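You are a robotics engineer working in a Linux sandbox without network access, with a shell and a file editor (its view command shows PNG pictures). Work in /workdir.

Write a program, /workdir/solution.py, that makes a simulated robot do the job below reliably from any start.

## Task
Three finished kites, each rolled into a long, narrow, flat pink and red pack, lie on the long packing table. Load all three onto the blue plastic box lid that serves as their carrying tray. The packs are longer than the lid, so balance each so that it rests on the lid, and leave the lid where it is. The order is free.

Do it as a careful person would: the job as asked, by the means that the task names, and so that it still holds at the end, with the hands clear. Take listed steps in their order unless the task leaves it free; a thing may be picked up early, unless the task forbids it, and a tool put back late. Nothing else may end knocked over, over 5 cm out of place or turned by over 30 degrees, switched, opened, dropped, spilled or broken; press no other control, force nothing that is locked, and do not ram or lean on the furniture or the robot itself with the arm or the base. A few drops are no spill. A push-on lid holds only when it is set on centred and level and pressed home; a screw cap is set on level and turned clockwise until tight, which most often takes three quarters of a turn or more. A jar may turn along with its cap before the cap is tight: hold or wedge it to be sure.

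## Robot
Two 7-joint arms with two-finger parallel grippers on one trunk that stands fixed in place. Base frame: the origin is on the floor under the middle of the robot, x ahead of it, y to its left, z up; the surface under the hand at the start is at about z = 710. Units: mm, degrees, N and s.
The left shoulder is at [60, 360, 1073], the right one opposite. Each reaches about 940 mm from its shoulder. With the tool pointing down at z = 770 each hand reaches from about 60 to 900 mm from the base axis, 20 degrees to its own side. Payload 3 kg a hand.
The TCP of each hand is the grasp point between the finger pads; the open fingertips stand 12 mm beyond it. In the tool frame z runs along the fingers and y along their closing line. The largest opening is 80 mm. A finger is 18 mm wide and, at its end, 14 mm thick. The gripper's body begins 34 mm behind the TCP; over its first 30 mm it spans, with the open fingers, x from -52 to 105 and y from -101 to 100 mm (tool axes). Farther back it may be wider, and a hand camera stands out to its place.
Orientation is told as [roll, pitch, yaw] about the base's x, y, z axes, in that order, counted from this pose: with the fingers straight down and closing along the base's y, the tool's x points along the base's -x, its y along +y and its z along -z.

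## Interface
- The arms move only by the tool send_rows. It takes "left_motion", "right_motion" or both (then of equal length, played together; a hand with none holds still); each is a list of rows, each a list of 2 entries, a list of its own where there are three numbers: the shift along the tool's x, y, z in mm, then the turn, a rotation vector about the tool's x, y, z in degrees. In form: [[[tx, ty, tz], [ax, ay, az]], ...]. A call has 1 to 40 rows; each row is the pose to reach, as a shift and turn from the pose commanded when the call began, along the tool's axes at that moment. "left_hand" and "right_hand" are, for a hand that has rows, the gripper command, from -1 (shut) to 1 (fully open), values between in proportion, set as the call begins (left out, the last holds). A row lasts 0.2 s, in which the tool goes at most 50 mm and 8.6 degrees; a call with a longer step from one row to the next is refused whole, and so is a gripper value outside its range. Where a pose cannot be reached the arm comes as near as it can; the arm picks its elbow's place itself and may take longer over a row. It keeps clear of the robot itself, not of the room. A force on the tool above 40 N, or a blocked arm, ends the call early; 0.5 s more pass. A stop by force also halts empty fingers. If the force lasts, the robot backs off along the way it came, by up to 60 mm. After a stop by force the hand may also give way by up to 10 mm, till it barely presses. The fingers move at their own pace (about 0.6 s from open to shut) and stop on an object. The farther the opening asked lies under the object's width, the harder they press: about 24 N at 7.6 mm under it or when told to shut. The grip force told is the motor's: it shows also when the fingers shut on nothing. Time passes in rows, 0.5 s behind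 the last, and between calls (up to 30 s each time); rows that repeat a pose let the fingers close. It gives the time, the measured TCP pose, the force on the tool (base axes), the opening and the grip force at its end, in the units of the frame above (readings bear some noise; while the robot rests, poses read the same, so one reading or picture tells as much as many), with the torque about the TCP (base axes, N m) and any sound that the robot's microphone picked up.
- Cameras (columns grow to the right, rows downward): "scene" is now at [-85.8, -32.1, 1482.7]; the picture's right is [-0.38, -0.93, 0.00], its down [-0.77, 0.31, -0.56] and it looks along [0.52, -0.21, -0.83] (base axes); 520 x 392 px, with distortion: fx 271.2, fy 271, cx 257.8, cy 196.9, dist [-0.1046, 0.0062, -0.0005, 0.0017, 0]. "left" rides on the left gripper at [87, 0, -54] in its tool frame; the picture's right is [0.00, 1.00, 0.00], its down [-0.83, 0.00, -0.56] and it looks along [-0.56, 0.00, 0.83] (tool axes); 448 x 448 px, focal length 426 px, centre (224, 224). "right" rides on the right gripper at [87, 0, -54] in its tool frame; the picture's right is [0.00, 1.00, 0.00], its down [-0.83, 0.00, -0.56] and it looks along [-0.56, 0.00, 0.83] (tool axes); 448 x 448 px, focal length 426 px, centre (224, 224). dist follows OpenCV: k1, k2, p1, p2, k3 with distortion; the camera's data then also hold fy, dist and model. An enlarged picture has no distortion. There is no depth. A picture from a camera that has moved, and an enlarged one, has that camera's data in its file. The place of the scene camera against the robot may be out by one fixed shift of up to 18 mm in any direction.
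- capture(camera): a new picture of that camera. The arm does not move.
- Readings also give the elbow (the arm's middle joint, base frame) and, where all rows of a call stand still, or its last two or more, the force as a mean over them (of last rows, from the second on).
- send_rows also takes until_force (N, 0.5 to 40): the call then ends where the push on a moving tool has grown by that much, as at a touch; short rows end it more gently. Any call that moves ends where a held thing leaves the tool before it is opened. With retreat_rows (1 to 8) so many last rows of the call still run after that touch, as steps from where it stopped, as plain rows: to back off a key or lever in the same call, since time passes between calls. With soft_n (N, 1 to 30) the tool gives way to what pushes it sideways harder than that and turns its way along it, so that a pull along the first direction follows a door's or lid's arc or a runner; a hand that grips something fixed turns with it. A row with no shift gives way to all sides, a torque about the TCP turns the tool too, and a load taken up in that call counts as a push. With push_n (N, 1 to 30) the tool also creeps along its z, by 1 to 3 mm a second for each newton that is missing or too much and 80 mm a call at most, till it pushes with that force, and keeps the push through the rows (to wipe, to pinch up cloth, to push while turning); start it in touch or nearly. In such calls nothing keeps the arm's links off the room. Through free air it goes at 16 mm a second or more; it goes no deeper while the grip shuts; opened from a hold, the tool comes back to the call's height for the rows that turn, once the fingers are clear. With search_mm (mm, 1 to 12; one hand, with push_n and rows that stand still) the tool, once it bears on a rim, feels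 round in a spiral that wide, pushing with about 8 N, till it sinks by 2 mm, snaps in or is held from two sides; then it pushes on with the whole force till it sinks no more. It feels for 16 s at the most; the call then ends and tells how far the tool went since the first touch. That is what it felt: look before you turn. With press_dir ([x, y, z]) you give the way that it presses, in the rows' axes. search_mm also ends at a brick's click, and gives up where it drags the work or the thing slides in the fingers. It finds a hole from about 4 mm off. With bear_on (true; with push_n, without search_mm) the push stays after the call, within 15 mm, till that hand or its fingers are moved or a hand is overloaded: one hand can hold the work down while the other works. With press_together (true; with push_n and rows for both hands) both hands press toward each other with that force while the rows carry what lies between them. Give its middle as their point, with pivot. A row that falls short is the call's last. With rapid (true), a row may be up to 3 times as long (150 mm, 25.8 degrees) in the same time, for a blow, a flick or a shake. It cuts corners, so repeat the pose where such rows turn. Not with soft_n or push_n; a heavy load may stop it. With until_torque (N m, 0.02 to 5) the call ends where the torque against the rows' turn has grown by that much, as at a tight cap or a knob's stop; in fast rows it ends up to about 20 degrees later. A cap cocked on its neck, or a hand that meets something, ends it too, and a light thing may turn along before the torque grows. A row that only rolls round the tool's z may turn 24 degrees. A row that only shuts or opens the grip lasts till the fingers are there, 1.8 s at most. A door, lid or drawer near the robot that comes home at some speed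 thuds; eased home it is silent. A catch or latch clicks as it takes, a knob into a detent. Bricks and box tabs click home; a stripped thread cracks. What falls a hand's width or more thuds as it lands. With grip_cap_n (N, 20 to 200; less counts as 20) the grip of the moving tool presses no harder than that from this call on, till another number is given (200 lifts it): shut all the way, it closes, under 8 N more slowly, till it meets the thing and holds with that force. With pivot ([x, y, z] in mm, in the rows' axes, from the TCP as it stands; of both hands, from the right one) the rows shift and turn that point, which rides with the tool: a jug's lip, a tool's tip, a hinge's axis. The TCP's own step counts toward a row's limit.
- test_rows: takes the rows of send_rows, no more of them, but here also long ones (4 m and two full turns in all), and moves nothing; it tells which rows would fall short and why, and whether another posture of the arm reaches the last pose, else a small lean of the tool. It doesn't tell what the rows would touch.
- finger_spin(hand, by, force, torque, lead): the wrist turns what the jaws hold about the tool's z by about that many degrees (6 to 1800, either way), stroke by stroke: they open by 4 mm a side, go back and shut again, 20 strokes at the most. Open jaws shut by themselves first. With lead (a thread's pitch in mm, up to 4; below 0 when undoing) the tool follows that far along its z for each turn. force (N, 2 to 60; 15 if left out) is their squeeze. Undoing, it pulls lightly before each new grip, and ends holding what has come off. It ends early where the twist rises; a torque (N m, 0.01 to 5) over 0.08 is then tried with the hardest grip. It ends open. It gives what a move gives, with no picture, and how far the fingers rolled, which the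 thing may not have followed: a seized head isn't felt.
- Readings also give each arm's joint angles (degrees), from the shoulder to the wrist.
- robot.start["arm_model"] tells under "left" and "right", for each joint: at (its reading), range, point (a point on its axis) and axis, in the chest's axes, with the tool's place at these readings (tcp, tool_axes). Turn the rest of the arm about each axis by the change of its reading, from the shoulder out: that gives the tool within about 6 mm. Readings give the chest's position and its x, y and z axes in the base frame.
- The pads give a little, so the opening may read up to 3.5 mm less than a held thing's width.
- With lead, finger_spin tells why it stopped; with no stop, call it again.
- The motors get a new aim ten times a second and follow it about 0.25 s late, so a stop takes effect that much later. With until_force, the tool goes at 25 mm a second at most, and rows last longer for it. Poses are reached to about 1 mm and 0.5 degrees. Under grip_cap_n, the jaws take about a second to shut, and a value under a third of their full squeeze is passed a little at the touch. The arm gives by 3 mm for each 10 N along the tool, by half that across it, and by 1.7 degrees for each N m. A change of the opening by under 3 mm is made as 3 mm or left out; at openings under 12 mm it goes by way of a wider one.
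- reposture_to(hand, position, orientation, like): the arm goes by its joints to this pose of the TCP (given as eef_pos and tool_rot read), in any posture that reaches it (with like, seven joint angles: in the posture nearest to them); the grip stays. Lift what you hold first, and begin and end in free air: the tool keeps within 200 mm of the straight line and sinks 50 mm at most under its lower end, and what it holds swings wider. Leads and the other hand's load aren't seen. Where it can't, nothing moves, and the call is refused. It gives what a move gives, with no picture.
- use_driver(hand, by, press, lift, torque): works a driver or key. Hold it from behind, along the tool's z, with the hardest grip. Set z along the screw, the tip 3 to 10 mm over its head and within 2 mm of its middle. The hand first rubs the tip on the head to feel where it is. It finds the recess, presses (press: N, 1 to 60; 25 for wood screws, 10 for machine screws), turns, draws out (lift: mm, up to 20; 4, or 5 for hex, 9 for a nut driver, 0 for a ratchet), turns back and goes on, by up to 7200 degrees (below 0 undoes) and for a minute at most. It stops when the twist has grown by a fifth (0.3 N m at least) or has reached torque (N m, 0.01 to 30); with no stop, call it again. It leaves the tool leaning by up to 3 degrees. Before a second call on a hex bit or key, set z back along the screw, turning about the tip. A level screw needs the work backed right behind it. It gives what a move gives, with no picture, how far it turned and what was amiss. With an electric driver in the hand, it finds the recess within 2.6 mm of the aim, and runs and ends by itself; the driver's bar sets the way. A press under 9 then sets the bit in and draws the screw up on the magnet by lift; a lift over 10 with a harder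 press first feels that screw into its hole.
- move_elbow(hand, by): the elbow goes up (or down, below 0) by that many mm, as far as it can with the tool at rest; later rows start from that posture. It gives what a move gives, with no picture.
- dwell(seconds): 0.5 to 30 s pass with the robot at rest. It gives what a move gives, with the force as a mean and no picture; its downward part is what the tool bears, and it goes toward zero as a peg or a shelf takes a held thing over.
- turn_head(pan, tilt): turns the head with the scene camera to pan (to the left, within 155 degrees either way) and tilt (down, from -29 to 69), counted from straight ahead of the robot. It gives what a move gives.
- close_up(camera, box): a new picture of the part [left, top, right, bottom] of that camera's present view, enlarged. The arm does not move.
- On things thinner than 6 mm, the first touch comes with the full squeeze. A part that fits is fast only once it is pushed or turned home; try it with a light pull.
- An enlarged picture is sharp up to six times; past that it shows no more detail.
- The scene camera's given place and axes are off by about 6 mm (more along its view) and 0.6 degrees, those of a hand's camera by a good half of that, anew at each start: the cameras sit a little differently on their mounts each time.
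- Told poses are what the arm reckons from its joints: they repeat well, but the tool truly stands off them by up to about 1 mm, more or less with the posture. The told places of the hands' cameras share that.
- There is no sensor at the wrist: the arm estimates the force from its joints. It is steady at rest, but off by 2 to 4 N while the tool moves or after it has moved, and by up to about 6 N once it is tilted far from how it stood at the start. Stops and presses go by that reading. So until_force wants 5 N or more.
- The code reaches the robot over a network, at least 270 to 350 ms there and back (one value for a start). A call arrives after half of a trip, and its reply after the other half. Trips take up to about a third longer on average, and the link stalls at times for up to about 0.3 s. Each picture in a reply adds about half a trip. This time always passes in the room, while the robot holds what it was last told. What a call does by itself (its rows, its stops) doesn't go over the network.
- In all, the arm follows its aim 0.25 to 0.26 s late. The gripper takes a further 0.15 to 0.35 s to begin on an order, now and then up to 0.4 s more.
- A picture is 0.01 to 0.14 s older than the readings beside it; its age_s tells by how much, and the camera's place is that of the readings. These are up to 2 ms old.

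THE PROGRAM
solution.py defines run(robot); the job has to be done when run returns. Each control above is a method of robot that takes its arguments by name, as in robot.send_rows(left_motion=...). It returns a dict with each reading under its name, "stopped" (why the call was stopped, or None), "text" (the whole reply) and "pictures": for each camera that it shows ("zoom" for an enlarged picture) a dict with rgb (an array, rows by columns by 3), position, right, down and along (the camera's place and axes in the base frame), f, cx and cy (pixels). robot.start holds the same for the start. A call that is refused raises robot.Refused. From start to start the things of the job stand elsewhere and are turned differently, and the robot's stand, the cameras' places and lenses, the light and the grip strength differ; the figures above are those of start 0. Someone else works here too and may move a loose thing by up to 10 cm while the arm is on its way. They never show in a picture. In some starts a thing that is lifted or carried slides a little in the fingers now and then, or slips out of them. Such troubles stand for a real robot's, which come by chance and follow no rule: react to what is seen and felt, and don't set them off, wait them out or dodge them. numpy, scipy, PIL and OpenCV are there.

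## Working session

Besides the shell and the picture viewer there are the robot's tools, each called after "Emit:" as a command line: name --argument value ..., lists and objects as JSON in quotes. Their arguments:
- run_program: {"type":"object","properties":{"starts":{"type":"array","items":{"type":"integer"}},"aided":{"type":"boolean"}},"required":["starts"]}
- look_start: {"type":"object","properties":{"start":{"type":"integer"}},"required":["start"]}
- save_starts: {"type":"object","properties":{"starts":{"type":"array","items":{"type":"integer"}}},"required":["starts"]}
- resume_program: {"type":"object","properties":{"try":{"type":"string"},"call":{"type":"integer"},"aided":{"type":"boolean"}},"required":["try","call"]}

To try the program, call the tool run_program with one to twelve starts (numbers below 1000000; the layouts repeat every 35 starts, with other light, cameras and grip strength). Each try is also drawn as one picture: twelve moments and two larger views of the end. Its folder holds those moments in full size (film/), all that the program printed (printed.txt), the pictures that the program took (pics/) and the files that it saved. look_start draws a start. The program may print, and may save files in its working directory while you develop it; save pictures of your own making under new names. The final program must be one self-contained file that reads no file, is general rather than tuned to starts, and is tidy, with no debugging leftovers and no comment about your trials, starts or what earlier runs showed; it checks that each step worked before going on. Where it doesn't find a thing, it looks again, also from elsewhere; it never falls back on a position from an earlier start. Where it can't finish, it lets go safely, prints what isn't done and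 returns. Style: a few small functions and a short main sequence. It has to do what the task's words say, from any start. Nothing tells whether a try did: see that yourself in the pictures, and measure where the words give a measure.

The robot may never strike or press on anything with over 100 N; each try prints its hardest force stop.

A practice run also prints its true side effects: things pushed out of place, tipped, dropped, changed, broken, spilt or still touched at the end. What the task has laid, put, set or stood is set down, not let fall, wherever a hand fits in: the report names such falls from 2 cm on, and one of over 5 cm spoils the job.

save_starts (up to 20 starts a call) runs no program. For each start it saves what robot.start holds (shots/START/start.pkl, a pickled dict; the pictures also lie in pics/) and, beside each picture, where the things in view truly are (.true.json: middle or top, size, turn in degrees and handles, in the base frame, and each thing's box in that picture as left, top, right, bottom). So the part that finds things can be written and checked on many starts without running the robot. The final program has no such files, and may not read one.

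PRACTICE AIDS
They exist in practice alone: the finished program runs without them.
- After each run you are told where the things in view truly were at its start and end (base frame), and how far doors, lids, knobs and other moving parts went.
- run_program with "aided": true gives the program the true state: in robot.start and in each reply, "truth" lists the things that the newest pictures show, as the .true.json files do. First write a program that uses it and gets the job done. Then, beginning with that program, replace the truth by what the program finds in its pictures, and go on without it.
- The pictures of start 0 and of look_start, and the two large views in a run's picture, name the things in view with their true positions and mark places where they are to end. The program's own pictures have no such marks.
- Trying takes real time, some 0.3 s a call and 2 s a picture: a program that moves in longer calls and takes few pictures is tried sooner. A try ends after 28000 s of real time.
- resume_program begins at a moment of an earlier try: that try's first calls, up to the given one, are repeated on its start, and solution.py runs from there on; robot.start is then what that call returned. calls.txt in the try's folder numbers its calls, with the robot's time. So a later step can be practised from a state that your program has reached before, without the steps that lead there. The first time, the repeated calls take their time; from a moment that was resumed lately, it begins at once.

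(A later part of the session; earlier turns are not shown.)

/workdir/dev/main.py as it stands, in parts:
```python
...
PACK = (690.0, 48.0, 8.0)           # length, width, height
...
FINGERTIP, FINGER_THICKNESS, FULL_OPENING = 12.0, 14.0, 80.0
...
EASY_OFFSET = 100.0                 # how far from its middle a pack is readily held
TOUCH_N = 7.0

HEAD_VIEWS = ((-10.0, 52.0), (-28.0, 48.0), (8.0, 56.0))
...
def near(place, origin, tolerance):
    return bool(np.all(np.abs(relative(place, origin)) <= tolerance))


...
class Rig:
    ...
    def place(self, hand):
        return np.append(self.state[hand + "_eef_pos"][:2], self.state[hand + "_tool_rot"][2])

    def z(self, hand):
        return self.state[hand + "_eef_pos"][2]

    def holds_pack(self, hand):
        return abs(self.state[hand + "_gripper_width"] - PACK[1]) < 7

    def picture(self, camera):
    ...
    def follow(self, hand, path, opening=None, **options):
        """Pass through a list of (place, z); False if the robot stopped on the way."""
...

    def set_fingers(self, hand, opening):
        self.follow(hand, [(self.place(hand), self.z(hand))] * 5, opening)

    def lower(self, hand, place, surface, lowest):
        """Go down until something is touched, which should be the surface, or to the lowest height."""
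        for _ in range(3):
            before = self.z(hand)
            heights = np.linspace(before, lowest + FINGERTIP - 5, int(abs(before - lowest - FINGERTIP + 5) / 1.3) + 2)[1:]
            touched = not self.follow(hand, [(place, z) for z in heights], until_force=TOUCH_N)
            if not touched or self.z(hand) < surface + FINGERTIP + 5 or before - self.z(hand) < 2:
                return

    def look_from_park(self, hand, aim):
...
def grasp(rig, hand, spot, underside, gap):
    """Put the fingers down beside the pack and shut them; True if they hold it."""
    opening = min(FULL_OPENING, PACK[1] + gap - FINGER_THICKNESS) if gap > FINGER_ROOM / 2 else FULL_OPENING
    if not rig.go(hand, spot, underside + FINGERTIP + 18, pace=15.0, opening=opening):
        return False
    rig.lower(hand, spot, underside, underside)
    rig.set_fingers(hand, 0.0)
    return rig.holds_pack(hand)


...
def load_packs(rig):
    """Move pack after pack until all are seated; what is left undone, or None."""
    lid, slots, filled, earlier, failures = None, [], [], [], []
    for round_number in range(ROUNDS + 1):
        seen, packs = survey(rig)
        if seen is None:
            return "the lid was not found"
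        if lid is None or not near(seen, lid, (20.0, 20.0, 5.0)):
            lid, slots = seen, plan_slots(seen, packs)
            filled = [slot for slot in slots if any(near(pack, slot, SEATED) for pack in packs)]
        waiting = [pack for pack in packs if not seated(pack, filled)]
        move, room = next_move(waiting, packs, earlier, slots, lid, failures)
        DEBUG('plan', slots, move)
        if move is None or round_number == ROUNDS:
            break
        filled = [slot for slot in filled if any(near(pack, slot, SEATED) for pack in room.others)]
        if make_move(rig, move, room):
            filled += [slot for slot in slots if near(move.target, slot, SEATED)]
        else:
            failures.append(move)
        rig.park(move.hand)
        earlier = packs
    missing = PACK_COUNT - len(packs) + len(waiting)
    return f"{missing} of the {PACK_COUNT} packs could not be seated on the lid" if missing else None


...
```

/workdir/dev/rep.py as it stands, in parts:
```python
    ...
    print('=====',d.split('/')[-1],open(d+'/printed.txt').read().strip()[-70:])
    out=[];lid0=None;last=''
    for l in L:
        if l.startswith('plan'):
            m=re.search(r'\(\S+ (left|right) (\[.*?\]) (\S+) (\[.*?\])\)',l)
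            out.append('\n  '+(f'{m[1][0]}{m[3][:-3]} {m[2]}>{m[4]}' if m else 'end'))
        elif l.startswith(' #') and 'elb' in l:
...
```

Emit:
run_program --starts '[0,2,3,5,7]' --aided true

```text
start 0: the program ran to its end; ended at 216 s after 82 calls; force stops 1, the hardest at 40 N; side effects: none; picture: runs/008_start0/film.png
truly, at the start (base frame, mm): packed kite middle [650.0, 20.0, 714.0], turned 90.0 degrees; box lid middle [507.0, -431.0, 722.0], turned 78.0 degrees; packed kite middle [650.0, 120.0, 714.0], turned 90.0 degrees; packed kite middle [653.0, 221.0, 714.0], turned 90.0 degrees; pack of seal bags middle [645.0, 416.0, 716.0], turned 133.0 degrees; wide taped tail middle [449.0, 305.0, 710.0], its own corners [[587.0, 262.0, 710.0], [593.0, 308.0, 710.0], [311.0, 348.0, 710.0], [305.0, 302.0, 710.0]], 100% lying open; curled ribbon middle [629.0, 443.0, 723.0], its own corners [[651.0, 397.0, 722.0], [660.0, 457.0, 726.0], [587.0, 486.0, 721.0], [626.0, 401.0, 724.0]], 100% lying open; curled ribbon middle [604.0, 471.0, 719.0], its own corners [[572.0, 375.0, 710.0], [672.0, 550.0, 713.0], [585.0, 476.0, 722.0], [552.0, 379.0, 710.0]], 100% lying open; taped tail middle [425.0, 363.0, 710.0], its own corners [[545.0, 440.0, 710.0], [533.0, 457.0, 710.0], [304.0, 286.0, 710.0], [317.0, 269.0, 710.0]], 100% lying open; curled ribbon middle [529.0, 448.0, 710.0], its own corners [[473.0, 361.0, 710.0], [598.0, 529.0, 710.0], [495.0, 437.0, 710.0], [454.0, 371.0, 710.0]], 100% lying open; curled ribbon middle [493.0, 440.0, 715.0], its own corners [[587.0, 452.0, 732.0], [559.0, 484.0, 716.0], [387.0, 416.0, 713.0], [391.0, 395.0, 710.0]], 100% lying open; taped tail middle [422.0, 388.0, 710.0], its own corners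 [[509.0, 273.0, 710.0], [354.0, 513.0, 710.0], [336.0, 502.0, 710.0], [491.0, 262.0, 710.0]], 100% lying open; wide rainbow ribbon middle [782.0, 424.0, 713.0], its own corners [[820.0, 269.0, 712.0], [781.0, 586.0, 710.0], [748.0, 583.0, 710.0], [783.0, 283.0, 716.0]], 100% lying open; wide pack of sealing strips middle [867.0, 312.0, 713.0], its own corners [[1000.0, 293.0, 711.0], [999.0, 339.0, 711.0], [734.0, 332.0, 711.0], [736.0, 286.0, 711.0]], 100% lying open; curled ribbon middle [468.0, 448.0, 714.0], its own corners [[506.0, 375.0, 712.0], [483.0, 514.0, 724.0], [454.0, 526.0, 711.0], [442.0, 407.0, 711.0]], 100% lying open; curled ribbon middle [480.0, 460.0, 710.0], its own corners [[485.0, 435.0, 710.0], [572.0, 532.0, 710.0], [369.0, 444.0, 710.0], [366.0, 423.0, 710.0]], 100% lying open
truly, at the end (base frame, mm): packed kite middle [595.0, -446.0, 737.0], turned 169.0 degrees; box lid middle [507.0, -431.0, 722.0], turned 78.0 degrees; packed kite middle [511.0, -427.0, 737.0], turned 169.0 degrees; packed kite middle [430.0, -417.0, 737.0], turned 169.0 degrees
Done: all three packs lie balanced on the lid.

start 2: the program ran to its end; ended at 279 s after 106 calls; force stops 0; side effects: none; picture: runs/008_start2/film.png
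truly, at the start (base frame, mm): packed kite middle [789.0, 20.0, 714.0], turned 92.0 degrees; box lid middle [830.0, -304.0, 722.0], turned 33.0 degrees; packed kite middle [695.0, 144.0, 714.0], turned 90.0 degrees; packed kite middle [703.0, 221.0, 714.0], turned 90.0 degrees; wide taped tail middle [499.0, 305.0, 710.0], its own corners [[637.0, 262.0, 710.0], [643.0, 307.0, 710.0], [361.0, 348.0, 710.0], [355.0, 302.0, 710.0]], 100% lying open; taped tail middle [475.0, 363.0, 710.0], its own corners [[595.0, 440.0, 710.0], [583.0, 457.0, 710.0], [354.0, 286.0, 710.0], [367.0, 269.0, 710.0]], 100% lying open; taped tail middle [473.0, 387.0, 710.0], its own corners [[559.0, 273.0, 710.0], [404.0, 513.0, 710.0], [387.0, 502.0, 710.0], [541.0, 261.0, 710.0]], 100% lying open; curled ribbon middle [543.0, 440.0, 715.0], its own corners [[637.0, 452.0, 732.0], [609.0, 484.0, 716.0], [437.0, 416.0, 713.0], [441.0, 395.0, 710.0]], 100% lying open; curled ribbon middle [519.0, 448.0, 714.0], its own corners [[556.0, 375.0, 712.0], [533.0, 514.0, 724.0], [504.0, 526.0, 711.0], [492.0, 407.0, 711.0]], 100% lying open; curled ribbon middle [530.0, 460.0, 710.0], its own corners [[535.0, 435.0, 710.0], [623.0, 532.0, 710.0], [419.0, 444.0, 710.0], [417.0, 423.0, 710.0]], 100% lying open; curled ribbon middle [579.0, 448.0, 710.0], its own corners [[523.0, 361.0, 710.0], [648.0, 529.0, 710.0], [545.0, 437.0, 710.0], [504.0, 371.0, 710.0]], 100% lying open; curled ribbon middle [517.0, 479.0, 710.0], its own corners [[480.0, 379.0, 711.0], [589.0, 558.0, 710.0], [498.0, 483.0, 710.0], [460.0, 385.0, 711.0]], 100% lying open; curled ribbon middle [509.0, 495.0, 711.0], its own corners [[486.0, 388.0, 710.0], [588.0, 586.0, 711.0], [477.0, 484.0, 710.0], [466.0, 383.0, 713.0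]], 100% lying open; curled ribbon middle [511.0, 496.0, 711.0], its own corners [[592.0, 405.0, 710.0], [512.0, 531.0, 711.0], [416.0, 569.0, 710.0], [553.0, 421.0, 711.0]], 100% lying open; curled ribbon middle [680.0, 443.0, 723.0], its own corners [[701.0, 396.0, 722.0], [711.0, 457.0, 726.0], [637.0, 486.0, 721.0], [676.0, 401.0, 724.0]], 100% lying open; pack of seal bags middle [696.0, 416.0, 716.0], turned 133.0 degrees
truly, at the end (base frame, mm): packed kite middle [884.0, -366.0, 737.0], turned 123.0 degrees; box lid middle [829.0, -301.0, 722.0], turned 33.0 degrees; packed kite middle [841.0, -296.0, 737.0], turned 124.0 degrees; packed kite middle [791.0, -240.0, 737.0], turned 123.0 degrees
truly, parts that move: tape reel turns from 0 (shut) to 360 (open) degrees: 0 at the start, 0 to 0 on the way, 0 at the end
Done: all three packs lie balanced on the lid.

start 3: the program ran to its end; ended at 146 s after 57 calls; force stops 0; side effects: none; picture: runs/008_start3/film.png
truly, at the start (base frame, mm): packed kite middle [650.0, 20.0, 714.0], turned 90.0 degrees; box lid middle [887.0, -211.0, 722.0], turned 174.0 degrees; packed kite middle [650.0, 120.0, 714.0], turned 90.0 degrees; packed kite middle [653.0, 221.0, 714.0], turned 90.0 degrees; wide taped tail middle [449.0, 305.0, 710.0], its own corners [[587.0, 262.0, 710.0], [593.0, 307.0, 710.0], [311.0, 348.0, 710.0], [305.0, 302.0, 710.0]], 100% lying open; taped tail middle [425.0, 363.0, 710.0], its own corners [[545.0, 440.0, 710.0], [533.0, 457.0, 710.0], [304.0, 286.0, 710.0], [317.0, 269.0, 710.0]], 100% lying open; taped tail middle [423.0, 387.0, 710.0], its own corners [[509.0, 273.0, 710.0], [354.0, 513.0, 710.0], [337.0, 502.0, 710.0], [491.0, 261.0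, 710.0]], 100% lying open; curled ribbon middle [493.0, 440.0, 715.0], its own corners [[587.0, 452.0, 732.0], [559.0, 484.0, 716.0], [387.0, 416.0, 713.0], [391.0, 395.0, 710.0]], 100% lying open; curled ribbon middle [469.0, 448.0, 714.0], its own corners [[506.0, 375.0, 712.0], [483.0, 514.0, 724.0], [454.0, 526.0, 711.0], [442.0, 407.0, 711.0]], 100% lying open; curled ribbon middle [529.0, 448.0, 710.0], its own corners [[473.0, 361.0, 710.0], [598.0, 529.0, 710.0], [495.0, 437.0, 710.0], [454.0, 371.0, 710.0]], 100% lying open; curled ribbon middle [480.0, 460.0, 710.0], its own corners [[485.0, 435.0, 710.0], [573.0, 532.0, 710.0], [369.0, 444.0, 710.0], [367.0, 423.0, 710.0]], 100% lying open; pack of seal bags middle [646.0, 416.0, 716.0], turned 133.0 degrees; curled ribbon middle [630.0, 443.0, 723.0], its own corners [[651.0, 396.0, 722.0], [661.0, 457.0, 726.0], [587.0, 486.0, 721.0], [626.0, 401.0, 724.0]], 100% lying open; curled ribbon middle [467.0, 479.0, 710.0], its own corners [[430.0, 379.0, 711.0], [539.0, 558.0, 710.0], [448.0, 483.0, 710.0], [410.0, 385.0, 711.0]], 100% lying open; curled ribbon middle [604.0, 471.0, 719.0], its own corners [[573.0, 375.0, 710.0], [672.0, 550.0, 713.0], [585.0, 476.0, 722.0], [552.0, 379.0, 710.0]], 100% lying open; curled ribbon middle [459.0, 495.0, 711.0], its own corners [[436.0, 388.0, 710.0], [538.0, 586.0, 711.0], [427.0, 484.0, 710.0], [416.0, 383.0, 713.0]], 100% lying open
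truly, at the end (base frame, mm): packed kite middle [890.0, -293.0, 737.0], turned 84.0 degrees; box lid middle [887.0, -211.0, 722.0], turned 174.0 degrees; packed kite middle [898.0, -212.0, 737.0], turned 84.0 degrees; packed kite middle [905.0, -133.0, 737.0], turned 84.0 degrees
Done: all three packs lie balanced on the lid.

start 5: the program ran to its end; ended at 141 s after 57 calls; force stops 0; side effects: none; picture: runs/008_start5/film.png
truly, at the start (base frame, mm): packed kite middle [715.0, 60.0, 714.0], turned 90.0 degrees; box lid middle [609.0, -259.0, 722.0], turned 46.0 degrees; packed kite middle [700.0, 170.0, 714.0], turned 90.0 degrees; packed kite middle [703.0, 271.0, 714.0], turned 90.0 degrees; wide taped tail middle [499.0, 355.0, 710.0], its own corners [[637.0, 312.0, 710.0], [643.0, 358.0, 710.0], [361.0, 398.0, 710.0], [355.0, 352.0, 710.0]], 100% lying open; taped tail middle [475.0, 413.0, 710.0], its own corners [[595.0, 490.0, 710.0], [582.0, 507.0, 710.0], [354.0, 336.0, 710.0], [367.0, 319.0, 710.0]], 100% lying open; taped tail middle [472.0, 438.0, 710.0], its own corners [[559.0, 323.0, 710.0], [404.0, 563.0, 710.0], [386.0, 552.0, 710.0], [541.0, 312.0, 710.0]], 100% lying open; curled ribbon middle [543.0, 490.0, 715.0], its own corners [[637.0, 502.0, 732.0], [609.0, 534.0, 716.0], [437.0, 466.0, 713.0], [441.0, 445.0, 710.0]], 100% lying open; curled ribbon middle [518.0, 498.0, 714.0], its own corners [[556.0, 425.0, 712.0], [533.0, 564.0, 724.0], [504.0, 576.0, 711.0], [492.0, 457.0, 711.0]], 100% lying open; curled ribbon middle [529.0, 510.0, 710.0], its own corners [[535.0, 485.0, 710.0], [622.0, 582.0, 710.0], [419.0, 494.0, 710.0], [416.0, 473.0, 710.0]], 100% lying open; curled ribbon middle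 [579.0, 498.0, 710.0], its own corners [[523.0, 411.0, 710.0], [648.0, 579.0, 710.0], [545.0, 487.0, 710.0], [504.0, 421.0, 710.0]], 100% lying open; curled ribbon middle [516.0, 529.0, 710.0], its own corners [[480.0, 429.0, 711.0], [588.0, 609.0, 710.0], [498.0, 533.0, 710.0], [460.0, 435.0, 711.0]], 100% lying open; curled ribbon middle [509.0, 545.0, 711.0], its own corners [[486.0, 438.0, 710.0], [587.0, 636.0, 711.0], [477.0, 535.0, 710.0], [466.0, 433.0, 713.0]], 100% lying open; curled ribbon middle [510.0, 546.0, 711.0], its own corners [[592.0, 456.0, 710.0], [512.0, 581.0, 711.0], [416.0, 619.0, 710.0], [553.0, 471.0, 711.0]], 100% lying open; printed film offcut middle [386.0, 541.0, 710.0], its own corners [[465.0, 456.0, 710.0], [461.0, 609.0, 710.0], [317.0, 699.0, 710.0], [346.0, 414.0, 710.0]], 100% lying open; pack of seal bags middle [695.0, 466.0, 716.0], turned 133.0 degrees
truly, at the end (base frame, mm): packed kite middle [676.0, -315.0, 737.0], turned 136.0 degrees; box lid middle [610.0, -259.0, 722.0], turned 46.0 degrees; packed kite middle [616.0, -258.0, 737.0], turned 135.0 degrees; packed kite middle [555.0, -198.0, 737.0], turned 135.0 degrees
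Done: all three packs lie balanced on the lid.

start 7: the program ran to its end; ended at 187 s after 72 calls; force stops 0; side effects: none; picture: runs/008_start7/film.png
truly, at the start (base frame, mm): packed kite middle [650.0, 20.0, 714.0], turned 90.0 degrees; box lid middle [745.0, -470.0, 722.0], turned 154.0 degrees; packed kite middle [664.0, 96.0, 714.0], turned 93.0 degrees; packed kite middle [653.0, 221.0, 714.0], turned 90.0 degrees; wide taped tail middle [449.0, 305.0, 710.0], its own corners [[587.0, 262.0, 710.0], [593.0, 308.0, 710.0], [311.0, 348.0, 710.0], [305.0, 302.0, 710.0]], 100% lying open; pack of seal bags middle [645.0, 416.0, 716.0], turned 133.0 degrees; taped tail middle [425.0, 363.0, 710.0], its own corners [[545.0, 440.0, 710.0], [533.0, 457.0, 710.0], [304.0, 286.0, 710.0], [317.0, 269.0, 710.0]], 100% lying open; curled ribbon middle [629.0, 443.0, 723.0], its own corners [[651.0, 397.0, 722.0], [660.0, 457.0, 726.0], [587.0, 486.0, 721.0], [626.0, 401.0, 724.0]], 100% lying open; taped tail middle [422.0, 388.0, 710.0], its own corners [[509.0, 273.0, 710.0], [354.0, 513.0, 710.0], [336.0, 502.0, 710.0], [491.0, 262.0, 710.0]], 100% lying open; curled ribbon middle [493.0, 440.0, 715.0], its own corners [[587.0, 452.0, 732.0], [559.0, 484.0, 716.0], [387.0, 416.0, 713.0], [391.0, 395.0, 710.0]], 100% lying open; curled ribbon middle [529.0, 448.0, 710.0], its own corners [[473.0, 361.0, 710.0], [598.0, 529.0, 710.0], [495.0, 437.0, 710.0], [454.0, 371.0, 710.0]], 100% lying open; curled ribbon middle [604.0, 471.0, 719.0], its own corners [[572.0, 375.0, 710.0], [672.0, 550.0, 713.0], [585.0, 476.0, 722.0], [552.0, 379.0, 710.0]], 100% lying open; curled ribbon middle [468.0, 448.0, 714.0], its own corners [[506.0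, 375.0, 712.0], [483.0, 514.0, 724.0], [454.0, 526.0, 711.0], [442.0, 407.0, 711.0]], 100% lying open; curled ribbon middle [480.0, 460.0, 710.0], its own corners [[485.0, 435.0, 710.0], [572.0, 532.0, 710.0], [369.0, 444.0, 710.0], [366.0, 423.0, 710.0]], 100% lying open; curled ribbon middle [466.0, 479.0, 710.0], its own corners [[430.0, 379.0, 711.0], [539.0, 559.0, 710.0], [448.0, 483.0, 710.0], [410.0, 385.0, 711.0]], 100% lying open; wide rainbow ribbon middle [782.0, 424.0, 713.0], its own corners [[820.0, 269.0, 712.0], [781.0, 586.0, 710.0], [748.0, 583.0, 710.0], [783.0, 283.0, 716.0]], 100% lying open
truly, at the end (base frame, mm): packed kite middle [713.0, -546.0, 737.0], turned 64.0 degrees; box lid middle [745.0, -470.0, 722.0], turned 154.0 degrees; packed kite middle [743.0, -473.0, 737.0], turned 63.0 degrees; packed kite middle [780.0, -398.0, 737.0], turned 63.0 degrees
truly, parts that move: tape reel turns from 0 (shut) to 360 (open) degrees: 0 at the start, 0 to 0 on the way, 0 at the end
Done: all three packs lie balanced on the lid.
```

```bash
cd /workdir && python3 dev/rep.py 008; grep -n "40" runs/008_start0/log.txt | grep -i "force" | cut -c1-300; grep -h -A1 "^stay" runs/008_start*/log.txt | grep -v "^--" | paste - - | awk '{print $2,$4,$NF, $NF-$2}' | sort -k4 -n | tail -8
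```

```text
===== 008_start0 Done: all three packs lie balanced on the lid.

  r0 [648.0 27.0 0.4]>[592.5 -447.1 79.4] T722.6 T746.2 
  r-10 [644.5 127.4 0.5]>[511.9 -432.0 79.4] T722.3 T746.1 
  l0 [647.0 226.0 0.2]>[600.0 160.0 0.0] T722.4 #48 stopped in row 1 (left hand): the force on the tool passed its limit at 40 N (the readings are from after the stop) 
  l0 [649.8 226.5 0.5]>[600.0 160.0 0.0] T722.4 T722.6 
  r0 [603.0 166.0 0.0]>[431.3 -417.0 79.4] T722.5 T746.0 
  end    TRUE p[595.0 -446.0 737.0 79.0]733-741 b[507.0 -431.0 722.0 78.0]710-733 p[511.0 -427.0 737.0 79.0]733-741 p[430.0 -417.0 737.0 79.0]733-741
===== 008_start2 Done: all three packs lie balanced on the lid.

  r-90 [792.0 28.0 2.7]>[890.3 -370.6 34.0] T722.5 <pitch 770-810> T747.6 
  l0 [693.1 152.3 1.0]>[680.0 120.0 0.0] T730.6 
  r-50 [694.3 116.1 2.7]>[844.5 -302.6 34.0] T722.7 #43 stopped in row 7 (right hand): the held thing left the tool 
  r-40 [691.2 114.4 3.7]>[844.5 -302.6 34.0] T722.7 <pitch 768-810> T748.4 
  l0 [702.8 227.4 0.5]>[600.0 160.0 0.0] T722.9 #73 stopped in row 4 (left hand): the held thing left the tool T730.4 T730.5 
  r0 [602.2 145.7 1.2]>[798.6 -234.6 34.0] T722.4 #87 stopped in row 20 (right hand): the held thing left the tool 
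  r0 [778.0 -186.4 30.4]>[798.6 -234.6 34.0] <LID [829.0, -301.0, 722.0, 33.0]> T742.3 
  end    TRUE p[884.0 -366.0 737.0 33.0]733-741 b[829.0 -301.0 722.0 33.0]710-733 p[841.0 -296.0 737.0 34.0]733-741 p[791.0 -240.0 737.0 33.0]733-741
===== 008_start3 Done: all three packs lie balanced on the lid.

  r-80 [647.0 23.0 0.0]>[886.8 -293.6 -5.6] T722.4 T747.2 
  r-100 [647.0 123.0 0.0]>[894.8 -212.0 -5.6] T722.3 <pitch 763-812> T747.3 
  r-130 [650.0 223.0 -0.2]>[902.8 -130.4 -5.6] T722.7 T746.8 
  end    TRUE p[890.0 -293.0 737.0 -6.0]733-741 b[887.0 -211.0 722.0 -6.0]710-733 p[898.0 -212.0 737.0 -6.0]733-741 p[905.0 -133.0 737.0 -6.0]733-741
===== 008_start5 Done: all three packs lie balanced on the lid.

  r-20 [712.7 60.6 0.8]>[672.2 -316.1 45.8] T722.1 T745.6 
  r-100 [696.8 171.4 0.5]>[613.3 -259.0 45.8] T722.4 T746.2 
  l0 [698.0 270.0 0.4]>[554.5 -201.9 45.8] T722.4 T746.4 
  end    TRUE p[676.0 -315.0 737.0 46.0]733-741 b[610.0 -259.0 722.0 46.0]710-733 p[616.0 -258.0 737.0 45.0]733-741 p[555.0 -198.0 737.0 45.0]733-741
===== 008_start7 Done: all three packs lie balanced on the lid.

  r10 [645.0 27.0 -0.2]>[705.2 -544.2 -26.8] T721.9 T745.5 
  r0 [658.9 103.4 2.2]>[742.1 -471.0 -26.8] T721.9 <pitch 787-799> T745.5 
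  l0 [648.2 227.6 -0.8]>[600.0 160.0 0.0] T722.4 <pitch 789-801> T722.4 
  r0 [603.0 168.0 0.0]>[779.1 -397.8 -26.8] T721.8 T745.7 
  end    TRUE p[713.0 -546.0 737.0 -26.0]733-741 b[745.0 -470.0 722.0 -26.0]710-733 p[743.0 -473.0 737.0 -27.0]733-741 p[780.0 -398.0 737.0 -27.0]733-741
117: #48 120.50 left 5 [646.7 222.7 723.5] [-0.1 0.1 0.7] w 76.50 0.60 F [-2.1 -2.0 -2.9] elb [340.0 344.0 1240.1] stopped in row 1 (left hand): the force on the tool passed its limit at 40 N (the readings are from after the stop)
0.53 690.00 0.55 0.02
0.63 690.00 0.65 0.02
0.64 690.00 0.66 0.02
0.79 690.00 0.81 0.02
0.49 690.00 0.52 0.03
0.67 690.00 0.70 0.03
0.76 690.00 0.79 0.03
0.68 690.00 0.72 0.04
```

```bash
cd /workdir && sed -n 108,122p runs/008_start0/log.txt | cut -c1-330; ls runs/008_start0; sed -n 45,50p runs/008_start0/calls.txt | cut -c1-400; awk '/^plan/{n++} n>=5 && n<=7' runs/008_start2/log.txt | grep -v "^fit" | cut -c1-230
```

```text
stay 0.80
fit 690.00 [647.0 226.0 0.2] 0.79
 #45 capture {'camera': 'left'}
   TRUE p[595.0 -446.0 737.0 79.0]733-741 b[507.0 -431.0 722.0 78.0]710-733 p[511.0 -427.0 737.0 79.0]733-741 p[653.0 221.0 714.0 0.0]710-718
fit 690.00 [647.0 223.0 0.2] 0.36
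hover [647.0 223.0 0.2]
gaps 100.00 100.00
 #46 115.00 left 6 [646.6 223.7 740.2] [0.1 0.0 0.1] w 80.00 0.20 F [-0.7 -0.8 0.0] elb [333.0 347.0 1251.0] 
 #47 119.30 left 18 [647.3 221.7 722.4] [0.0 0.0 0.7] w 80.00 0.10 F [-0.7 -0.9 -1.0] elb [341.0 343.2 1239.1] stopped in row 17 (left hand): TOUCH
 #48 120.50 left 5 [646.7 222.7 723.5] [-0.1 0.1 0.7] w 76.50 0.60 F [-2.1 -2.0 -2.9] elb [340.0 344.0 1240.1] stopped in row 1 (left hand): the force on the tool passed its limit at 40 N (the readings are from after the stop)
 #49 122.40 left 5 [647.1 222.5 722.4] [0.1 0.0 0.8] w 59.50 0.20 F [-0.6 -1.6 0.5] elb [340.8 343.0 1239.0] 
 #50 125.30 left 10 [647.0 222.3 879.8] [0.1 0.0 0.8] w 59.50 0.10 F [-1.8 -0.8 -1.9] elb [268.2 351.1 1325.1] 
 #51 128.10 left 0 [379.6 519.5 1170.3] [-0.1 -0.2 0.2] w 59.50 0.00 F [0.5 -1.3 -0.4] elb [-51.0 305.1 1375.0] 
 #52 capture {'camera': 'scene'}
   TRUE p[595.0 -446.0 737.0 79.0]733-741 b[507.0 -431.0 722.0 78.0]710-733 p[511.0 -427.0 737.0 79.0]733-741 p[654.0 221.0 714.0 0.0]710-718
calls.txt
film
film.png
log.txt
pics
printed.txt
solution.py
45 112.6 s capture
46 115.0 s send_rows
47 119.3 s send_rows
48 120.5 s send_rows
49 122.4 s send_rows
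50 125.3 s send_rows
plan ([890.3 -370.6 34.0] [844.5 -302.6 34.0] [798.6 -234.6 34.0]) (6.15 left [702.8 227.4 0.5] 0.00 [600.0 160.0 0.0])
 #63 167.00 left 21 [702.8 227.4 799.7] [-0.1 0.3 0.7] w 79.80 0.00 F [1.1 -0.4 0.2] elb [331.1 349.9 1254.9] 
 #64 capture {'camera': 'scene'}
   TRUE p[887.0 -372.0 737.0 34.0]733-741 b[830.0 -304.0 722.0 33.0]710-733 p[844.0 -301.0 737.0 34.0]733-741 p[703.0 221.0 714.0 0.0]710-718
stay 0.75
 #65 capture {'camera': 'left'}
   TRUE p[887.0 -372.0 737.0 34.0]733-741 b[830.0 -304.0 722.0 33.0]710-733 p[844.0 -301.0 737.0 34.0]733-741 p[703.0 221.0 714.0 0.0]710-718
hover [702.9 222.4 0.5]
gaps 100.00 100.00
 #66 170.60 left 6 [703.1 222.6 739.5] [0.3 -0.2 0.3] w 79.80 0.10 F [-0.1 -0.2 -0.1] elb [351.9 342.1 1218.8] 
 #67 175.10 left 18 [703.0 221.9 722.9] [-0.1 -0.1 0.8] w 79.80 0.10 F [0.6 -0.8 1.2] elb [357.0 341.1 1207.1] stopped in row 18 (left hand): TOUCH
 #68 177.60 left 5 [703.4 222.7 722.6] [-0.1 -0.1 0.8] w 47.10 32.10 F [0.4 -0.7 0.2] elb [357.0 341.1 1207.1] 
 #69 180.30 left 9 [702.7 222.3 802.6] [-0.1 0.3 0.3] w 47.10 31.20 F [-0.7 -0.8 -0.6] elb [330.1 346.1 1255.9] 
 #70 183.10 left 9 [600.1 159.7 802.4] [0.0 0.1 -0.1] w 46.80 30.80 F [0.7 0.7 0.5] elb [290.0 321.0 1302.1] 
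 #71 capture {'camera': 'scene'}
   TRUE p[887.0 -372.0 737.0 34.0]733-741 b[830.0 -304.0 722.0 33.0]710-733 p[844.0 -301.0 737.0 34.0]733-741 p[600.0 160.0 788.0 0.0]783-794
stay 0.55
 #72 186.50 left 8 [600.3 159.7 760.6] [-0.1 -0.3 -0.1] w 46.80 31.30 F [0.6 0.2 0.9] elb [310.0 315.0 1278.0] 
 #73 187.90 left 34 [600.0 160.0 755.9] [0.4 0.1 -0.1] w 37.20 0.10 F [0.4 0.4 1.4] elb [312.0 312.9 1275.1] stopped in row 4 (left hand): the held thing left the tool
 #74 193.70 left 30 [600.9 159.4 730.4] [-0.1 0.1 -0.1] w 0.00 23.60 F [-0.6 0.1 0.4] elb [324.1 309.9 1258.1] stopped in row 24 (left hand): TOUCH
 #75 195.40 left 11 [600.1 159.6 730.5] [-0.1 -0.1 -0.1] w 0.00 24.00 F [-0.7 0.1 0.2] elb [323.8 309.0 1258.0] stopped in row 4 (left hand): TOUCH
 #76 197.40 left 5 [599.6 160.1 730.8] [0.4 -0.2 -0.1] w 60.00 0.00 F [-0.6 0.2 1.3] elb [323.2 307.9 1258.9] 
 #77 200.20 left 10 [599.9 160.0 879.2] [-0.1 0.2 -0.1] w 60.00 0.10 F [0.3 0.0 -1.5] elb [248.2 327.0 1338.1] 
 #78 203.00 left 0 [379.6 520.0 1170.2] [0.1 -0.3 0.0] w 60.00 0.00 F [0.0 -0.9 0.7] elb [-52.0 304.9 1375.0] 
 #79 capture {'camera': 'scene'}
   TRUE p[887.0 -372.0 737.0 34.0]733-741 b[830.0 -304.0 722.0 33.0]710-733 p[844.0 -301.0 737.0 34.0]733-741 p[599.0 141.0 714.0 1.0]710-718
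survey [836.3 -294.4 30.6] ([602.2 145.7 1.2] [851.0 -295.2 33.8] [889.9 -365.4 34.5])
plan ([890.3 -370.6 34.0] [844.5 -302.6 34.0] [798.6 -234.6 34.0]) (0.00 right [602.2 145.7 1.2] 0.00 [798.6 -234.6 34.0])
 #80 213.90 right 29 [601.4 146.4 800.3] [-0.1 0.2 1.3] w 79.80 0.10 F [0.0 0.5 -0.7] elb [327.9 -202.9 1173.1] 
 #81 capture {'camera': 'scene'}
   TRUE p[887.0 -372.0 737.0 34.0]733-741 b[830.0 -304.0 722.0 33.0]710-733 p[844.0 -301.0 737.0 34.0]733-741 p[599.0 141.0 714.0 1.0]710-718
stay 0.63
 #82 capture {'camera': 'right'}
   TRUE p[887.0 -372.0 737.0 34.0]733-741 b[830.0 -304.0 722.0 33.0]710-733 p[844.0 -301.0 737.0 34.0]733-741 p[599.0 141.0 714.0 1.0]710-718
hover [602.4 139.7 1.2]
gaps 100.00 100.00
 #83 217.90 right 7 [602.9 139.2 740.3] [0.1 -0.1 1.3] w 79.80 0.00 F [1.0 0.1 0.5] elb [334.9 -197.0 1140.1] 
 #84 222.50 right 18 [602.2 140.5 722.4] [0.0 -0.2 0.9] w 79.80 0.00 F [-0.5 1.0 -0.3] elb [337.1 -195.1 1125.9] stopped in row 18 (right hand): TOUCH
 #85 224.90 right 5 [602.6 140.1 722.5] [0.1 0.2 0.9] w 47.10 31.50 F [0.2 0.1 0.8] elb [336.9 -195.9 1125.0] 
 #86 227.60 right 9 [602.1 140.0 803.0] [0.2 0.1 1.4] w 47.10 31.30 F [0.2 0.6 -0.5] elb [329.0 -207.9 1179.0] 
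 #87 232.40 right 24 [783.9 -208.1 803.9] [-0.3 -0.1 31.6] w 37.20 0.10 F [-0.5 0.7 -0.4] elb [370.1 -372.1 1173.9] stopped in row 20 (right hand): the held thing left the tool
 #88 234.30 right 5 [784.0 -208.1 803.7] [0.0 0.2 31.5] w 59.40 0.00 F [0.6 -0.7 -0.2] elb [371.0 -371.0 1173.0] 
 #89 236.40 right 6 [783.7 -208.3 880.1] [0.3 -0.1 31.5] w 59.40 0.00 F [-0.5 0.5 -0.6] elb [355.1 -374.1 1213.0] 
 #90 240.00 right 0 [379.3 -540.2 1169.8] [0.2 -0.2 -0.2] w 59.40 0.10 F [0.4 -0.4 1.0] elb [-39.0 -302.1 1379.0] 
 #91 capture {'camera': 'scene'}
   TRUE p[887.0 -372.0 737.0 34.0]733-741 b[830.0 -304.0 722.0 33.0]710-733 p[844.0 -301.0 737.0 34.0]733-741 p[771.0 -190.0 737.0 30.0]733-741
survey [850.3 -309.5 34.0] ([854.7 -298.8 35.2] [890.7 -364.8 34.5] [778.0 -186.4 30.4])
plan ([890.3 -370.6 34.0] [844.5 -302.6 34.0] [798.6 -234.6 34.0]) (0.00 right [778.0 -186.4 30.4] 0.00 [798.6 -234.6 34.0])
 #92 248.60 right 23 [776.4 -185.4 797.5] [-0.1 0.6 30.6] w 79.50 0.10 F [0.8 0.2 0.3] elb [365.0 -325.2 1186.2] 
 #93 capture {'camera': 'scene'}
   TRUE p[887.0 -372.0 737.0 34.0]733-741 b[830.0 -304.0 722.0 33.0]710-733 p[844.0 -301.0 737.0 34.0]733-741 p[771.0 -190.0 737.0 30.0]733-741
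stay 0.83
 #94 capture {'camera': 'right'}
   TRUE p[887.0 -372.0 737.0 34.0]733-741 b[830.0 -304.0 722.0 33.0]710-733 p[844.0 -301.0 737.0 34.0]733-741 p[771.0 -190.0 737.0 30.0]733-741
hover [778.5 -187.2 30.4]
gaps 88.11 100.00
 #95 251.90 right 5 [778.5 -188.0 762.6] [-0.1 -0.1 30.6] w 79.50 0.10 F [0.2 0.2 0.6] elb [372.1 -323.7 1164.0] 
 #96 256.50 right 18 [778.6 -186.8 741.7] [-0.2 -0.1 30.5] w 79.50 0.00 F [-0.4 0.1 2.4] elb [375.1 -321.9 1149.9] 
 #97 258.40 right 5 [779.0 -186.5 741.8] [0.0 -0.2 30.5] w 47.10 32.10 F [-1.6 0.8 4.3] elb [375.1 -321.9 1149.9] 
 #98 260.80 right 7 [778.2 -187.8 797.7] [0.3 0.1 30.5] w 47.10 32.20 F [-0.2 -0.7 -1.0] elb [366.1 -330.0 1184.0] 
 #99 262.70 right 5 [798.7 -234.9 798.4] [0.0 -0.2 33.4] w 47.10 32.10 F [-0.4 1.1 -0.7] elb [370.2 -348.0 1174.0] 
 #100 capture {'camera': 'scene'}
   TRUE p[884.0 -366.0 737.0 33.0]733-741 b[829.0 -301.0 722.0 33.0]710-733 p[841.0 -296.0 737.0 34.0]733-741 p[791.0 -239.0 794.0 33.0]789-799
stay 0.43
 #101 265.80 right 7 [798.6 -235.3 761.3] [0.0 -0.2 33.4] w 47.10 32.20 F [0.5 0.7 0.2] elb [377.0 -345.1 1150.9] 
 #102 270.50 right 35 [799.3 -234.5 742.3] [0.2 0.0 33.8] w 47.10 32.20 F [0.1 -0.5 0.2] elb [380.0 -342.9 1136.0] stopped in row 19 (right hand): TOUCH
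 #103 272.40 right 5 [798.6 -235.1 742.1] [-0.2 0.3 33.7] w 60.30 0.10 F [1.6 -0.2 -0.6] elb [380.1 -343.2 1137.1] 
 #104 275.10 right 9 [798.3 -234.8 880.1] [-0.2 0.3 33.7] w 60.30 0.00 F [0.1 0.6 -0.9] elb [354.2 -348.0 1214.9] 
 #105 278.70 right 0 [379.7 -539.9 1169.8] [-0.2 -0.2 -0.2] w 60.30 0.00 F [1.1 0.2 -0.2] elb [-40.0 -303.1 1379.0] 
 #106 capture {'camera': 'scene'}
   TRUE p[884.0 -366.0 737.0 33.0]733-741 b[829.0 -301.0 722.0 33.0]710-733 p[841.0 -296.0 737.0 34.0]733-741 p[791.0 -240.0 737.0 33.0]733-741
survey [831.5 -296.7 30.3] ([852.9 -292.8 34.7] [891.0 -357.8 34.1] [798.4 -236.1 33.3])
```

```bash
cd /workdir && python3 - <<'E'
s=open('dev/main.py').read()
def rep(a,b,n=1):
    global s
    assert s.count(a)==n,(a,s.count(a))
    s=s.replace(a,b)
rep('''        return abs(self.state[hand + "_gripper_width"] - PACK[1]) < 7
''','''        return abs(self.state[hand + "_gripper_width"] - PACK[1]) < 7 and self.state[hand + "_finger_force"] > 5
''')
rep('''    def set_fingers(self, hand, opening):
        self.follow(hand, [(self.place(hand), self.z(hand))] * 5, opening)
''','''    def set_fingers(self, hand, opening, rise=0.0):
        self.follow(hand, [(self.place(hand), self.z(hand) + rise)] * 5, opening)
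''')
rep('''        """Go down until something is touched, which should be the surface, or to the lowest height."""
        for _ in range(3):
            before = self.z(hand)
            heights = np.linspace(before, lowest + FINGERTIP - 5, int(abs(before - lowest - FINGERTIP + 5) / 1.3) + 2)[1:]
            touched = not self.follow(hand, [(place, z) for z in heights], until_force=TOUCH_N)
            if not touched or self.z(hand) < surface + FINGERTIP + 5 or before - self.z(hand) < 2:
                return
''','''        """Creep down till the surface is touched, the fingertips are past the lowest height or the load slips."""
        end, held = lowest + FINGERTIP - 5, self.holds_pack(hand)
        for _ in range(3):
            start = self.z(hand)
            heights = np.linspace(start, end, int(abs(start - end) / CREEP) + 2)[1:]
            ran_out = self.follow(hand, [(place, z) for z in heights], until_force=TOUCH_N)
            arrived = self.z(hand) < surface + FINGERTIP + 5 or self.z(hand) > start - 2
            if ran_out or arrived or held != self.holds_pack(hand):
                return
''')
rep('TOUCH_N = 7.0\n','TOUCH_N, CREEP = 7.0, 1.3           # the force that tells a touch, and the mm a row toward it\n')
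rep('''    rig.set_fingers(hand, 0.0)
''','''    rig.set_fingers(hand, 0.0, rise=1.2)
''')
rep('not near(seen, lid, (20.0, 20.0, 5.0))','not near(seen, lid, (25.0, 25.0, 8.0))')
open('dev/main.py','w').write(s)
s=open('dev/rep.py').read()
s=s.replace("""            last=l
""","""            if prev and fresh:
                for n,c,a,b in cur:
                    if not any(n==n2 and abs(c[0]-c2[0])+abs(c[1]-c2[1])+abs(c[3]-c2[3])<5 for n2,c2,_,_ in prev) and fresh==1: out.append(f'<MOVED {n}{c}>')
            fresh=0; prev=cur
            last=l
""").replace("lid0=None;","lid0=None;prev=None;fresh=0;").replace("        if l.startswith('plan'):\n","        if l.startswith('plan'):\n            fresh=1\n")
open('dev/rep.py','w').write(s)
E
cat dev/main.py dev/wrap.py > solution.py; python3 -c "import solution"; python3 dev/rep.py 007 | grep MOVED;  python3 dev/rep.py 008 | grep MOVED
```

```text
(no output)
```

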